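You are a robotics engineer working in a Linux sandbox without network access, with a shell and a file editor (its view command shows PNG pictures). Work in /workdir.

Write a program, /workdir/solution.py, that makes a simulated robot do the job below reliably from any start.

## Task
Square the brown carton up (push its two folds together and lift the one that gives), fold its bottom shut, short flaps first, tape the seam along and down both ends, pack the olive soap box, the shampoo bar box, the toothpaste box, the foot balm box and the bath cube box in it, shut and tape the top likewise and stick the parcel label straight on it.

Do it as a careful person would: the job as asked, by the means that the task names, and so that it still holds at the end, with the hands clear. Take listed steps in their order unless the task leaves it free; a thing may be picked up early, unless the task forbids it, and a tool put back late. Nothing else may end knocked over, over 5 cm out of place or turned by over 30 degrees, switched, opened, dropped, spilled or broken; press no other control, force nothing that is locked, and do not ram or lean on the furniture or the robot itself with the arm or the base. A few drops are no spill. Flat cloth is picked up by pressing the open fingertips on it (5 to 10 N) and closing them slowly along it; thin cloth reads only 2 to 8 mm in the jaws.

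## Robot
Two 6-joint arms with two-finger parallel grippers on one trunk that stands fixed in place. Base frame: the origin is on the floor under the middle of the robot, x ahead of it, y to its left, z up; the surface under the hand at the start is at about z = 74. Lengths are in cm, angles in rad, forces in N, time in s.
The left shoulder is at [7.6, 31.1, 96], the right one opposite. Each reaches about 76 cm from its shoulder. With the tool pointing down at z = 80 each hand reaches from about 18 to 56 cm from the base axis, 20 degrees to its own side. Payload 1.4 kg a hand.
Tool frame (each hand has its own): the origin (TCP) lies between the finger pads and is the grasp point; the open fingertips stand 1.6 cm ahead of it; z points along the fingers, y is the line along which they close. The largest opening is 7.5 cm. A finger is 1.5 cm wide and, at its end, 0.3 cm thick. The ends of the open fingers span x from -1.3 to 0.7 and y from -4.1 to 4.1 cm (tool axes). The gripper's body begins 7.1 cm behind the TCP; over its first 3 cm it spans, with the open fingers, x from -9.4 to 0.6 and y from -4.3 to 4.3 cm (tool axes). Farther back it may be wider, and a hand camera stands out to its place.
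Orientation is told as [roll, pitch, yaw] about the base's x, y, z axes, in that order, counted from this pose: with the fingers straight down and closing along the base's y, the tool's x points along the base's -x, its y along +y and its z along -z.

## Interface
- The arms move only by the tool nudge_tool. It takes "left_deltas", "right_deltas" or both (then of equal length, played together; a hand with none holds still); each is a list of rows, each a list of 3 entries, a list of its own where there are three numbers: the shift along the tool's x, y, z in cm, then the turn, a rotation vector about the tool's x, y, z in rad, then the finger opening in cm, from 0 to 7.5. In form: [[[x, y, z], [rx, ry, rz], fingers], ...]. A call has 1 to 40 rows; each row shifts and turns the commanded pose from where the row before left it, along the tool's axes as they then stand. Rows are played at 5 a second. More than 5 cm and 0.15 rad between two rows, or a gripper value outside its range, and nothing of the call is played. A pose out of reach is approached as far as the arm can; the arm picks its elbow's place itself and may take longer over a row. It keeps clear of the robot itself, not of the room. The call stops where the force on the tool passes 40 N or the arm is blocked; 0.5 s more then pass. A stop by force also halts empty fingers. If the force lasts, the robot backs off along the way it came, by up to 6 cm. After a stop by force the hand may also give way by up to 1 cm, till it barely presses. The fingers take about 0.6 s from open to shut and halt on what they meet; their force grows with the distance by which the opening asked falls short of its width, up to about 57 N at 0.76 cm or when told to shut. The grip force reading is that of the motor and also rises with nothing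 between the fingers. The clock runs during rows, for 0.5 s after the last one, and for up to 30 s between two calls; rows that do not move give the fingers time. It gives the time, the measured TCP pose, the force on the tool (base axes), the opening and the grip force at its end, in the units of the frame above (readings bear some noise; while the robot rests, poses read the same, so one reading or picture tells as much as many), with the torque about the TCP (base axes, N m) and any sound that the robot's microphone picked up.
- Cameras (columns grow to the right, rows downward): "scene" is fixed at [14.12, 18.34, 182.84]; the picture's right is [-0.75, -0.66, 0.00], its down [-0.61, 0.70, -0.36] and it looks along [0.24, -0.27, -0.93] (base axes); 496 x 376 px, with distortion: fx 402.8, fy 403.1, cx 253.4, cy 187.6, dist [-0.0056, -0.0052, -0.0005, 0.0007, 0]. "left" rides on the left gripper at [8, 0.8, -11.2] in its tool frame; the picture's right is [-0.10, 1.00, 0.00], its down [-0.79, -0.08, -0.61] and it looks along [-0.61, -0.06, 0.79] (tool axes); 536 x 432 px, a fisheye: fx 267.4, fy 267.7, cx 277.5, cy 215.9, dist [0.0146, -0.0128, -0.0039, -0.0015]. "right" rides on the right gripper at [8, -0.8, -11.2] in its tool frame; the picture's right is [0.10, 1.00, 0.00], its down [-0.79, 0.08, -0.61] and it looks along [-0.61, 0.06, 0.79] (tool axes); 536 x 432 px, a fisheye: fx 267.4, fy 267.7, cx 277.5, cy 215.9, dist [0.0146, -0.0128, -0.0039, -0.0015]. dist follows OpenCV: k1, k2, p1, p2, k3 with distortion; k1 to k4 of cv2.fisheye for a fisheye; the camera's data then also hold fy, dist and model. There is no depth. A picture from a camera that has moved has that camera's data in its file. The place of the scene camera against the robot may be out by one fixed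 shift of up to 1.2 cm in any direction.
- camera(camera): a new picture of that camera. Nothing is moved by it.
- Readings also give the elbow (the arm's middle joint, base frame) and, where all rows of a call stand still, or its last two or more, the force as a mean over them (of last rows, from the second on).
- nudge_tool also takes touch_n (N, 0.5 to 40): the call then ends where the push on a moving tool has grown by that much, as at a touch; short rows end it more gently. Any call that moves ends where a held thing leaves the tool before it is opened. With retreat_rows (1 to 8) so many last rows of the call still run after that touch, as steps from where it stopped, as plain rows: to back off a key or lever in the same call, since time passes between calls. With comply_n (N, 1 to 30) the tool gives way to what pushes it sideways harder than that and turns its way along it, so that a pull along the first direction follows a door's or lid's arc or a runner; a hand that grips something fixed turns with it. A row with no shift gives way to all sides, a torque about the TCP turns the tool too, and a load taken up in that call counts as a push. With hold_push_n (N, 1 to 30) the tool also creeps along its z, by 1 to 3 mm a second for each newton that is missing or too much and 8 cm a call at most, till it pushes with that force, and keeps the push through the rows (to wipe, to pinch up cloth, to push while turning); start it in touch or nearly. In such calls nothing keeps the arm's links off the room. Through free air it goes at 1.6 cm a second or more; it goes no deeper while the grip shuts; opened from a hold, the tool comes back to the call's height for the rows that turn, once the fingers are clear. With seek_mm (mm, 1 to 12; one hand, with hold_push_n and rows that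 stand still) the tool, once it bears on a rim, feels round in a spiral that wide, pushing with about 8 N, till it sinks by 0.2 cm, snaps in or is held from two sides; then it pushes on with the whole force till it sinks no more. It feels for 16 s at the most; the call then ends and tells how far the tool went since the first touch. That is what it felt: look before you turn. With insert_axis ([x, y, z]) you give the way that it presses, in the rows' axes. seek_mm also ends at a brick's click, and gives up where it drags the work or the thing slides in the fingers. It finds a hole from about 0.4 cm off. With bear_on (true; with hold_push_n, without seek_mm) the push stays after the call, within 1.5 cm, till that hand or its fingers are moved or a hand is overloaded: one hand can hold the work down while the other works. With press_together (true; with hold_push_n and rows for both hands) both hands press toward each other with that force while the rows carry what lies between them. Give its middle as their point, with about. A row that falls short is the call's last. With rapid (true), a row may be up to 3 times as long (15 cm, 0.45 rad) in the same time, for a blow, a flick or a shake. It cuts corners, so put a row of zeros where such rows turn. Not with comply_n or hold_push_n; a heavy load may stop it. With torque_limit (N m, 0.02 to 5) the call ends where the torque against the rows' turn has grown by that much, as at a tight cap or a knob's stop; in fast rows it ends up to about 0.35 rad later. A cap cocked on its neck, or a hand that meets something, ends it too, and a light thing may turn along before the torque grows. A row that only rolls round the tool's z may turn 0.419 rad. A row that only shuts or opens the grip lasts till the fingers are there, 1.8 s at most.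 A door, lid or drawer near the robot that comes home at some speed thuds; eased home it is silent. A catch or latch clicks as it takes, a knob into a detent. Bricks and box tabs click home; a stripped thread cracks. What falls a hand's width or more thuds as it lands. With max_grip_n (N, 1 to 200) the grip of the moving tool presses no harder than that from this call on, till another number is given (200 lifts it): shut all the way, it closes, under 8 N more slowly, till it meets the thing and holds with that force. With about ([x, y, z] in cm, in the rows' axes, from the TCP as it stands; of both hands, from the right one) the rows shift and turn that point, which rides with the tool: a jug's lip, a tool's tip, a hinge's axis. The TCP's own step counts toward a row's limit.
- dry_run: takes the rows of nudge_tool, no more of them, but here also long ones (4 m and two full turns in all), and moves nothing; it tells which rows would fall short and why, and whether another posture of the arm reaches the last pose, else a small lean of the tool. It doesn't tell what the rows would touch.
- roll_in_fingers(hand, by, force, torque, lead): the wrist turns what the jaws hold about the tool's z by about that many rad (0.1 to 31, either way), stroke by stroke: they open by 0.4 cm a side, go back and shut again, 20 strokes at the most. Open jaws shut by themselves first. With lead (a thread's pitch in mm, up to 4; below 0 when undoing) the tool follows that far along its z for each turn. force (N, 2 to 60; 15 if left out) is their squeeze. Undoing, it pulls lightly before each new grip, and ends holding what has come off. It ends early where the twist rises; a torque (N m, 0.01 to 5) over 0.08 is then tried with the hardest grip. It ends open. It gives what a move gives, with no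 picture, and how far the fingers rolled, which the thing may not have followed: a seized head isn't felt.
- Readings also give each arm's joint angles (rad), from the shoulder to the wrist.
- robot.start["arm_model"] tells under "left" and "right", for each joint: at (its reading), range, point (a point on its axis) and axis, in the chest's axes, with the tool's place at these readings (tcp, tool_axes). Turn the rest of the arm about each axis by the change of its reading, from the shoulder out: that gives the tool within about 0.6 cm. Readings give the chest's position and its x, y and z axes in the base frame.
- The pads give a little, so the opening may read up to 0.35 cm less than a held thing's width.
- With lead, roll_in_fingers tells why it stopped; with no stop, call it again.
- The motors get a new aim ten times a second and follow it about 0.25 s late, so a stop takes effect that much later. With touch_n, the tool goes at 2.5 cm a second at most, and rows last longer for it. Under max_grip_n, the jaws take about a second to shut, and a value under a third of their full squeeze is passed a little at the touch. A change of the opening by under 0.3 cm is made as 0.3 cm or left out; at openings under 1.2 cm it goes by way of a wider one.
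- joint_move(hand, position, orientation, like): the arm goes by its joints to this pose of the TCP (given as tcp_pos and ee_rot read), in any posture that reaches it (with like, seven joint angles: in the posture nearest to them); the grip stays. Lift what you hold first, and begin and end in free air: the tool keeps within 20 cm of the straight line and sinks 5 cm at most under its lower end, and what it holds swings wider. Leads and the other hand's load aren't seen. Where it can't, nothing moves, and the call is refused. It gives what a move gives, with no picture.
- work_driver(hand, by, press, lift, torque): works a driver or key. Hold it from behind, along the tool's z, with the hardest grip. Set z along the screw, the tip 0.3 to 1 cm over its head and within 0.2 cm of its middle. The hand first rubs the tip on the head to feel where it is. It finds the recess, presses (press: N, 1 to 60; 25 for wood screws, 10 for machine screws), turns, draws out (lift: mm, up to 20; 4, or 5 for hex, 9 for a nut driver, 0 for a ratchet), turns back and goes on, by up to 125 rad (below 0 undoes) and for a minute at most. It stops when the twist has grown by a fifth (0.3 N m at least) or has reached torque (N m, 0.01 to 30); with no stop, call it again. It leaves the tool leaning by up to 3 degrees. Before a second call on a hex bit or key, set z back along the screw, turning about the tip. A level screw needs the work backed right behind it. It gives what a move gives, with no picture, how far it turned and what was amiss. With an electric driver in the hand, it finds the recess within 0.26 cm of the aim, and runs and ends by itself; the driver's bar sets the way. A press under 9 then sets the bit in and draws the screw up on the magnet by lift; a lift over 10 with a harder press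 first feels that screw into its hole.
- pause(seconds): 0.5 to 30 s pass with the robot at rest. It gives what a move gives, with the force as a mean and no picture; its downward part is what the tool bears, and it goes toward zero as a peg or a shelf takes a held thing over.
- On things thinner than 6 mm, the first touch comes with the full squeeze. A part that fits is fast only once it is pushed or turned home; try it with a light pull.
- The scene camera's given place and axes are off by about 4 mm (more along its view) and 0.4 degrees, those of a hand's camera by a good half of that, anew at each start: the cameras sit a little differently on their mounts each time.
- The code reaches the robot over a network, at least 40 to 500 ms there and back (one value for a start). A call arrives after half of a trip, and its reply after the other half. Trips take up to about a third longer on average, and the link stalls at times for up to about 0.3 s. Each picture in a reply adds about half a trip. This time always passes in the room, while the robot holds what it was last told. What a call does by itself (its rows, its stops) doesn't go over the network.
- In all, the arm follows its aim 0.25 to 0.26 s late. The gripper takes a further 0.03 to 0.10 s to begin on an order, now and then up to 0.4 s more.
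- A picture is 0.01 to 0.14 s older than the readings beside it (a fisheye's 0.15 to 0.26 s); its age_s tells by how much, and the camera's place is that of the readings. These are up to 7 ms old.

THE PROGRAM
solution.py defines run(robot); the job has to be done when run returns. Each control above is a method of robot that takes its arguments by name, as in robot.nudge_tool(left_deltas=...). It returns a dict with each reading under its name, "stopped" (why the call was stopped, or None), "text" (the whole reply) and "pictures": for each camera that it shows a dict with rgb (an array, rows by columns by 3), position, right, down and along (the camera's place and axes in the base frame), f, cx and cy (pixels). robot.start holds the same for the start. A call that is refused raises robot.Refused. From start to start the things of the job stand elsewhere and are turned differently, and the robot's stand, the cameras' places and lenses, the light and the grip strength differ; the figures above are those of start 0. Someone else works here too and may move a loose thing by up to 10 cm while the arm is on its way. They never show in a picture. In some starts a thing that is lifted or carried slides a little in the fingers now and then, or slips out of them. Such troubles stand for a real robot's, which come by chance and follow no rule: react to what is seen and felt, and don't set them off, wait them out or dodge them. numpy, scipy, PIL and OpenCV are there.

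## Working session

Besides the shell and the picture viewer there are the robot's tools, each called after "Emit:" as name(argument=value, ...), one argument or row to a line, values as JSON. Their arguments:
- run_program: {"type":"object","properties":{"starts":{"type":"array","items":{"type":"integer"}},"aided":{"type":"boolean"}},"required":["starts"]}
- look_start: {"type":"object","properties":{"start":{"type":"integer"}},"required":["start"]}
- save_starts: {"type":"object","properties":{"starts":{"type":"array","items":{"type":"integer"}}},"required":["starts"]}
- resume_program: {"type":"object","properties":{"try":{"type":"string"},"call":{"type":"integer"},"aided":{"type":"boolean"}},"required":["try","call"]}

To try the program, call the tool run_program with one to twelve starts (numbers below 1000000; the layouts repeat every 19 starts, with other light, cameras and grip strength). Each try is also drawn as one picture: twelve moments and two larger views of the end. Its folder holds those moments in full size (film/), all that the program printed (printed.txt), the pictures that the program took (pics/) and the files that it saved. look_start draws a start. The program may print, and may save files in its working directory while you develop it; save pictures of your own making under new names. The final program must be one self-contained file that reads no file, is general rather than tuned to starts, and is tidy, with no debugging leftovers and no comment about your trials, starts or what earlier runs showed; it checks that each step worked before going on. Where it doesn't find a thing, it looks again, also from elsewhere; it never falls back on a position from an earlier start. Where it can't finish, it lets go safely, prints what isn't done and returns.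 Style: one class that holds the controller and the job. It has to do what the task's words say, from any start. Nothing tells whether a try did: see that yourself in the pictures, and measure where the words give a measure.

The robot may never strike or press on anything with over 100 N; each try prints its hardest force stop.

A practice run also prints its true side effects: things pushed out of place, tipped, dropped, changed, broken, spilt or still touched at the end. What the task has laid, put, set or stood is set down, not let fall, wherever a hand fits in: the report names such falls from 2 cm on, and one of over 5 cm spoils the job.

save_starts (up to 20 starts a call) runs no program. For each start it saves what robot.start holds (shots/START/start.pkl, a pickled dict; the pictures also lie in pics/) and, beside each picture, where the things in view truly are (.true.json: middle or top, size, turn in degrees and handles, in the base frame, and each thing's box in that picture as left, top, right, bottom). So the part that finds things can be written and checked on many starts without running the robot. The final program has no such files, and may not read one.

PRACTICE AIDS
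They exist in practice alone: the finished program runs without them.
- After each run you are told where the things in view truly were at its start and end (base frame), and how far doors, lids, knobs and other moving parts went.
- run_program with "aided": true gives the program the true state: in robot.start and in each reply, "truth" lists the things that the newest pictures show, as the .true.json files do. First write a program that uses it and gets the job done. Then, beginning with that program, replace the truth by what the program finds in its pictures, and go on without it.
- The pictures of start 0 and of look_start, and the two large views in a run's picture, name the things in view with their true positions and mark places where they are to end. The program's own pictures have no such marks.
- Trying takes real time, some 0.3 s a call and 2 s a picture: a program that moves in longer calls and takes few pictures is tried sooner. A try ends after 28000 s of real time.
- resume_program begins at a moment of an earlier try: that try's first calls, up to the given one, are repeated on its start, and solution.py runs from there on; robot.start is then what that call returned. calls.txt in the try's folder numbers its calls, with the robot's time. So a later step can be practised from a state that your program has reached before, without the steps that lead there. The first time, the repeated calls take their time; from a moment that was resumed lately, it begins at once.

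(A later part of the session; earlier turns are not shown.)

```bash
cd /workdir; cat w/e44.py; ls src; wc -l src/*.py
```

```text
def run(robot):
    c, _ = make(robot, Dev)
    c.stage = "x"
    c.robot.camera(camera="scene")
    c.truth("start")
    old = c.move
    def move(**k):
        r = old(**k)
        c.truth("  mv")
        print("         ", *[F(c.point(h), 2) for h in SIDE])
        if c.robot.n > N0 + 16: raise Trouble("enough")
        return r
    N0 = c.robot.n
    c.place_flat()
    c.move = move
    try:
        c.square_up()
    except Trouble: pass
a_head.py
b_sight.py
c_motion.py
d_see.py
dev.py
e_job.py
f_flaps.py
g_boxes.py
h_clear.py
i_gun.py
j_label.py
y_job.py
z_run.py
   288 src/a_head.py
   300 src/b_sight.py
   335 src/c_motion.py
   256 src/d_see.py
   242 src/dev.py
   257 src/e_job.py
   306 src/f_flaps.py
   152 src/g_boxes.py
   137 src/h_clear.py
    82 src/i_gun.py
    93 src/j_label.py
   192 src/y_job.py
     4 src/z_run.py
  2644 total
```

```bash
cd /workdir; cat src/a_head.py
```

```text
"""Makes up a flat carton, tapes its bottom, packs five boxes, tapes its top and labels it."""
import contextlib
import functools
import itertools
import re
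from collections import namedtuple

import cv2
import numpy as np
from scipy import ndimage
from scipy.optimize import least_squares, minimize
from scipy.spatial.transform import Rotation

# ---- the robot (cm, N, rad; angles whose names end in _deg or that go to `turned` are degrees) ----
UP = np.array([0.0, 0.0, 1.0])
AHEAD = np.array([1.0, 0.0, 0.0])
SIDE = {"left": 1.0, "right": -1.0}
OTHER = {"left": "right", "right": "left"}
TOOL_DOWN = np.diag([-1.0, 1.0, -1.0])
LIMITS = np.array([[-2.58, 3.01], [-1.53, 2.05], [0.04, 3.05], [-1.53, 1.53], [0.04, 3.10], [-2.05, 2.05]])
STIFFNESS = np.array([80.0, 80.0, 80.0, 10.0, 10.0, 10.0]) * 100  # N cm / rad
MOST_LEAD = 11.0  # how far a command may lie beyond the tool before the arm counts as blocked
PARKED = np.array([-1.25, -0.1, 1.5, 1.35, 1.57, 0.0])
WORKING = np.array([0.0, 0.5, 1.7, 0.8, 1.57, 0.0])
SHOULDERS = {hand: np.array([6.0, 30.0 * side, 96.0]) for hand, side in SIDE.items()}
TIP = np.array([-0.25, 0.0, 1.6])  # between the fingertips, tool axes
CAMERA = np.array([8.0, 0.0, -11.2])
TABLE = 74.0

# An arm: which side it is on, its shoulder, its true less its read joint angles, and how far its camera sits from
# its given place (tool axes).
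Arm = namedtuple("Arm", "side shoulder offsets eye")
AS_READ = {hand: Arm(side, SHOULDERS[hand], np.zeros(6), np.zeros(3)) for hand, side in SIDE.items()}
# A tool pose with the finger opening, and the force that the tool is to put on things at its point `at`.
Aim = namedtuple("Aim", "p R gap push at", defaults=(None,) * 5)
Block = namedtuple("Block", "centre R half")
Load = namedtuple("Load", "balls centre weight")
# The carton: the middle of its walls; axes along its length, its width and up to the flaps that are next to be shut;
# the angle between its walls; whether the other end is shut; how far the next flaps are bent in, side by side.
Tube = namedtuple("Tube", "centre R shear shut flaps")
PLATE = Block(np.array([5.0, 0.0, 83.5]), np.eye(3), np.array([10.5, 40.5, 5.5]))  # on which the arms stand

# The postures (spin, forward, sideways) in which a hand's camera looks at the flat carton, where, and from how far.
SIGHTINGS = ((180, 0, 0, 0, 0, 28), (120, 0, -25, 5, 6, 25), (90, 15, 0, -4, -4, 30), (90, 45, 25, 6, 0, 26),
             (150, 30, 25, 8, -4, 26), (180, -15, 0, 6, 10, 24), (210, 30, -25, 8, 12, 26), (270, 45, -25, 3, -3, 27),
             (270, 15, 0, -5, 6, 30), (240, 0, 25, 0, 0, 26), (180, 15, 0, 12, 20, 32))

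# ---- the things ----
LONG, WIDE, FLAP, CARD = 11.5, 8.0, 8.0, 0.35  # the carton's half length and half width inside, a flap, the card
HINGE = (4.7, 5.1)  # the creases of the short and the long flaps, from the middle of the walls
CARTON = ("carton", "walls", "short flaps", "long flaps")
BOXES = {"olive soap box": (8.2, 5.4, 3.0), "shampoo bar box": (5.8, 5.6, 3.0), "toothpaste box": (12.5, 3.6, 3.0),
         "foot balm box": (5.2, 5.0, 3.6), "bath cube box": (8.5, 4.6, 3.2)}
# Where the boxes go, in this order: how far toward the carton's left end, on which side of its middle, the inner
# edge's distance from that, how far the box leans when it is let go, and on how high a box it lies.
PLACES = {"shampoo bar box": (-7.3, 1, 1.0, 24, 0), "foot balm box": (-7.5, -1, 0.7, 14, 0),
          "olive soap box": (0.7, 1, 1.1, 22, 0), "bath cube box": (0.6, -1, 0.7, 12, 0),
          "toothpaste box": (-3.5, 1, 1.6, 12, 3.0)}
GUN_GRIP = np.array([-5.6, -1.66, -0.3])  # in the gun's axes: x to its nose, y to its roll, z off its side plate
GUN_ROLLER = np.array([14.15, -4.8, 0.0])
GUN_BALLS = np.array([(x, -1.66, 0, 1.8) for x in (-14, -11.5, -9)] + [(14.15, -4.8, z, 1.2) for z in (-1.7, 0, 1.7)]
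                     + [(3.7 + 2.6 * np.cos(a), 1.05 + 2.6 * np.sin(a), 0, 2.8) for a in np.arange(6) * np.pi / 3]
                     + [(10.5, -3.3, z, 1.6) for z in (-1.4, 1.4)])
# Where the carton lies or stands, and its yaw: to be squared up, for its short flaps, for the tape, to be packed.
SITES = {"flat": (44.5, -11.0, -101), "fold": (41.0, -4.0, -90), "tape": (40.5, -7.0, -31), "pack": (40.0, 0.0, -41)}
LABEL = (11.4, 7.6, 0.02)


class Trouble(Exception):
    """A step that could not be done."""


class NoWay(Trouble):
    """A step for which the arms have no posture; nothing has been moved."""


def unit(v):
    v = np.asarray(v, float)
    return v / np.linalg.norm(v, axis=-1, keepdims=True)


def turned(axis, degrees):
    return cv2.Rodrigues(unit(axis) * np.radians(degrees))[0]


def rotvec(R):
    return Rotation.from_matrix(R).as_rotvec()


def heading(degrees):
    return np.array([np.cos(np.radians(degrees)), np.sin(np.radians(degrees)), 0.0])


def bearing(v):
    return float(np.degrees(np.arctan2(v[1], v[0])))


def wrapped(degrees, period=360.0):
    return (degrees + period / 2) % period - period / 2


def frame(z, x):
    """Axes with this z, and x as near the given one as can be."""
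    z = unit(z)
    x = unit(np.asarray(x, float) - np.dot(x, z) * z)
    return np.column_stack([x, np.cross(z, x), z])


def leaning(toward, degrees, x):
    """Axes of a tool that points down, but by so many degrees toward a level direction."""
    return frame(unit(toward) * np.sin(np.radians(degrees)) - UP * np.cos(np.radians(degrees)), x)


def tilted(spin, forward, sideways, ahead=AHEAD):
    """Axes of a tool with its x spun from a level direction, that points so far along it and to the left of it."""
    down = frame(-UP, turned(UP, spin) @ ahead)
    return turned(ahead, sideways) @ turned(np.cross(ahead, UP), forward) @ down


def blended(a, b, t):
    return a @ cv2.Rodrigues(rotvec(a.T @ b) * t)[0]


def graded(values, best=0.0, per=np.inf):
    """Values to choose from, each with a cost that grows away from the best."""
    return [(abs(value - best) / per, value) for value in values]


def choices(*lists):
    return sorted(((sum(cost for cost, _ in pick), tuple(value for _, value in pick))
                   for pick in itertools.product(*lists)), key=lambda choice: choice[0])


FLAP_POSTURES = choices(graded(range(90, 271, 15), 180, 300), graded(range(0, 51, 10), 40, 50),
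                        graded(range(-45, 46, 15), 0, 60))


def fingertip(point, R, gap=None, push=None, at=TIP):
    """The aim that puts the tool's point `at` on `point`."""
    return Aim(np.asarray(point, float) - R @ at, R, gap, push, at)


def dot(a, b):
    return np.sum(a * b, axis=-1)


def inverse_kinematics(arm, p, R):
    """Joint angles for tool poses, and how far they are from any limit (below zero: out of reach)."""
    s, x, z = arm.side, R[..., 0], R[..., 2]
    w = p - 4.4 * x - 16.62 * z - arm.shoulder
    swing = np.arctan2(w[..., 1], w[..., 0])
    out = np.stack([np.cos(swing), np.sin(swing), 0 * swing], -1)
    pitch = (np.arctan2(dot(z, out), z[..., 2]) + np.pi / 2) % (2 * np.pi) - np.pi / 2
    r = dot(w, out) - 2.0 - 7.4 * np.sin(pitch)
    h = w[..., 2] - 7.4 * np.cos(pitch)
    upper, fore, crank = 26.4, np.hypot(6.0, 24.5), np.arctan2(6.0, 24.5)
    span = np.hypot(r, h)
    bend = np.arccos(np.clip((span ** 2 - upper ** 2 - fore ** 2) / (2 * upper * fore), -1, 1))
    shoulder = np.arctan2(r, h) - np.arctan2(fore * np.sin(bend), upper + fore * np.cos(bend))
    across = np.cos(pitch)[..., None] * out - np.sin(pitch)[..., None] * UP
    q = np.stack([-s * swing, shoulder, bend + crank, pitch - shoulder - bend - crank,
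                  np.arccos(np.clip(-s * dot(z, np.cross(UP, out)), -1, 1)),
                  -s * np.arctan2(dot(np.cross(across, x), z), dot(across, x))], -1) - arm.offsets
    stretch = np.minimum((upper + fore - span) / 10, 0.64 * (q[..., 2] - crank) * np.abs(q[..., 2] - crank))
    stops = np.minimum(q - LIMITS[:, 0], LIMITS[:, 1] - q).min(-1)
    return q, np.minimum.reduce([stops, stretch, np.sin(q[..., 4]) - 0.12])


def chain(arm, q):
    """Points and axes of the six joints, and the tool's pose, for joint angles."""
    s, q = arm.side, (q + arm.offsets)[..., None]
    swing = -s * q[..., 0, :]
    out = np.concatenate([np.cos(swing), np.sin(swing), 0 * swing], -1)
    side = np.cross(UP, out)

    def along(angle):
        return np.sin(angle) * out + np.cos(angle) * UP

    fore = q[..., 1, :] + q[..., 2, :]
    pitch = fore + q[..., 3, :]
    base = arm.shoulder + 0 * out
    shoulder = base + 2 * out
    elbow = shoulder + 26.4 * along(q[..., 1, :])
    knuckle = elbow + 24.5 * along(fore) - 6 * along(fore + np.pi / 2)
    wrist = knuckle + 7.4 * along(pitch)
    across = along(pitch + np.pi / 2)
    z = -s * np.cos(q[..., 4, :]) * side + np.sin(q[..., 4, :]) * along(pitch)
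    x = np.cos(q[..., 5, :]) * across - s * np.sin(q[..., 5, :]) * np.cross(z, across)
    points = np.stack([base, shoulder, elbow, knuckle, wrist, wrist], -2)
    axes = np.stack([-s * UP + 0 * out, side, side, side, -s * across, -s * z], -2)
    return points, axes, wrist + 4.4 * x + 16.62 * z, np.stack([x, np.cross(z, x), z], -1)


def joint_torques(arm, q, point, force):
    points, axes = chain(arm, q)[:2]
    return np.cross(axes, point - points) @ force


def hand_balls(gap):
    """The gripper with its camera as balls (x, y, z, radius) in tool axes."""
    balls = [(-4.4, 0, z, 3.0) for z in (-11.5, -14.5, -17.5)]
    balls += [(x, y, -8.0, 1.6) for x in (-7.9, -5.6, -3.2, -0.9) for y in (-3.3, -1.1, 1.1, 3.3)]
    balls += [(9.0, 0, -11.7, 1.8), (6.5, 0, -12.5, 1.2), (4.0, 0, -13.0, 1.5), (1.2, 0, -13.5, 1.9)]
    for z, back, thick in ((1.3, -1.1, 0.4), (0.2, -1.9, 0.7), (-1.0, -3.0, 1.0), (-2.4, -4.3, 1.5),
                           (-4.0, -5.9, 2.3), (-5.6, -8.6, 3.0)):
        r = thick / 2
        for x in np.linspace(back + r, 0.6 - r, 2 if z > 0 else 3):
            balls += [(x, side * (gap / 2 + r), z, r) for side in (-1, 1)]
    return np.array(balls)


def arm_balls(arm, q, tool):
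    """Centres and radii of balls that cover an arm and what is given in its tool axes."""
    points, axes, p, R = chain(arm, q)
    shoulder, elbow, knuckle, wrist = (points[..., k, :] for k in (1, 2, 3, 4))
    outward = arm.side * axes[..., 4, :]
    crank = np.cross(unit(knuckle - elbow), axes[..., 2, :])
    links = [(shoulder + (elbow - shoulder) * t, 4.5) for t in (0.4, 0.6, 0.8, 1.0)]
    links += [(elbow + (knuckle - elbow) * t + crank * 5 * (1 - t), 4.0) for t in (0.15, 0.35, 0.55, 0.7, 0.85, 1.0)]
    links += [(wrist, 3.7), (wrist + 4.0 * outward, 3.9), (wrist + 7.0 * outward, 3.9)]
    centres = np.concatenate([np.stack([c for c, _ in links], -2),
                              p[..., None, :] + tool[:, :3] @ np.swapaxes(R, -1, -2)], -2)
    return centres, np.concatenate([[r for _, r in links], tool[:, 3]])


def block_distance(block, points):
    beyond = np.abs((points - block.centre) @ block.R) - block.half
    return np.linalg.norm(np.maximum(beyond, 0), axis=-1) + np.minimum(beyond.max(-1), 0)


def side_of(tube, k):
    """The middle of a wall's upper crease, and the way out of the wall. Sides 0 and 2 are the carton's ends."""
    slant = heading(tube.shear)
    sign = 1 if k < 2 else -1
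    out = sign * (np.array([0.0, 1.0, 0.0]) if k % 2 else np.cross(slant, UP))
    middle = sign * (WIDE * slant if k % 2 else LONG * AHEAD) + out * CARD / 2
    return tube.centre + tube.R @ (middle + HINGE[k % 2] * UP), tube.R @ out


def flap_of(tube, k, bent=None, end=1):
    """A flap at the upper end (1) or the lower one (-1)."""
    crease, out = side_of(tube, k)
    axis = end * tube.R[:, 2]
    R = turned(np.cross(out, axis), tube.flaps[k] if bent is None else bent) @ frame(axis, out)
    crease = crease + (1 - end) * HINGE[k % 2] * axis
    return Block(crease + R[:, 2] * FLAP / 2, R, np.array([CARD / 2, (WIDE, LONG)[k % 2] - CARD, FLAP / 2]))


def panels(tube):
    """The four walls, the four lower flaps and the four upper ones."""
    walls = [Block(crease - HINGE[k % 2] * tube.R[:, 2], frame(tube.R[:, 2], out),
                   np.array([CARD / 2, (WIDE, LONG)[k % 2], HINGE[k % 2]]))
             for k, (crease, out) in enumerate(side_of(tube, k) for k in range(4))]
    return walls + [flap_of(tube, k, 90 * tube.shut, -1) for k in range(4)] + [flap_of(tube, k) for k in range(4)]


def corners(blocks):
    signs = np.array(list(itertools.product((-1, 1), repeat=3)))
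    return np.vstack([block.centre + (signs * block.half) @ block.R.T for block in blocks])


def on_table(tube, lift=0.0):
    return tube._replace(centre=tube.centre + (TABLE + lift - corners(panels(tube))[:, 2].min()) * UP)


def tumbled(tube):
    """The other ways in which a carton can rest when it has rolled over its long edges."""
    ways = [on_table(tube._replace(R=turned(tube.R[:, 0], angle) @ tube.R)) for angle in (90, 180, 270)]
    return [way for way in ways if tube.shut or way.R[2, 2] > -0.5]


def part_shut(tube):
    """A standing carton with its upper flaps at each stage of being shut."""
    first, second = (bent if 50 < bent < 105 else 90 for bent in tube.flaps[::2])
    stages = [(0, 0, 0, 0), (first, 0, second, 0), (90, 50, 90, 0), (90, 0, 90, 50), (90, 50, 90, 50), (90, 90, 90, 90)]
    return [on_table(tube._replace(flaps=flaps)) for flaps in stages]


def outline(blocks, step=2.0):
    """Points along all edges of these blocks."""
    points = []
    for block in blocks:
        for axis in range(3):
            line = np.linspace(-1, 1, int(2 * block.half[axis] / step) + 2)
            grid = np.meshgrid(*(line if k == axis else (-1, 1) for k in range(3)))
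            points.append(block.centre + (np.stack(grid, -1).reshape(-1, 3) * block.half) @ block.R.T)
    return np.vstack(points)
```

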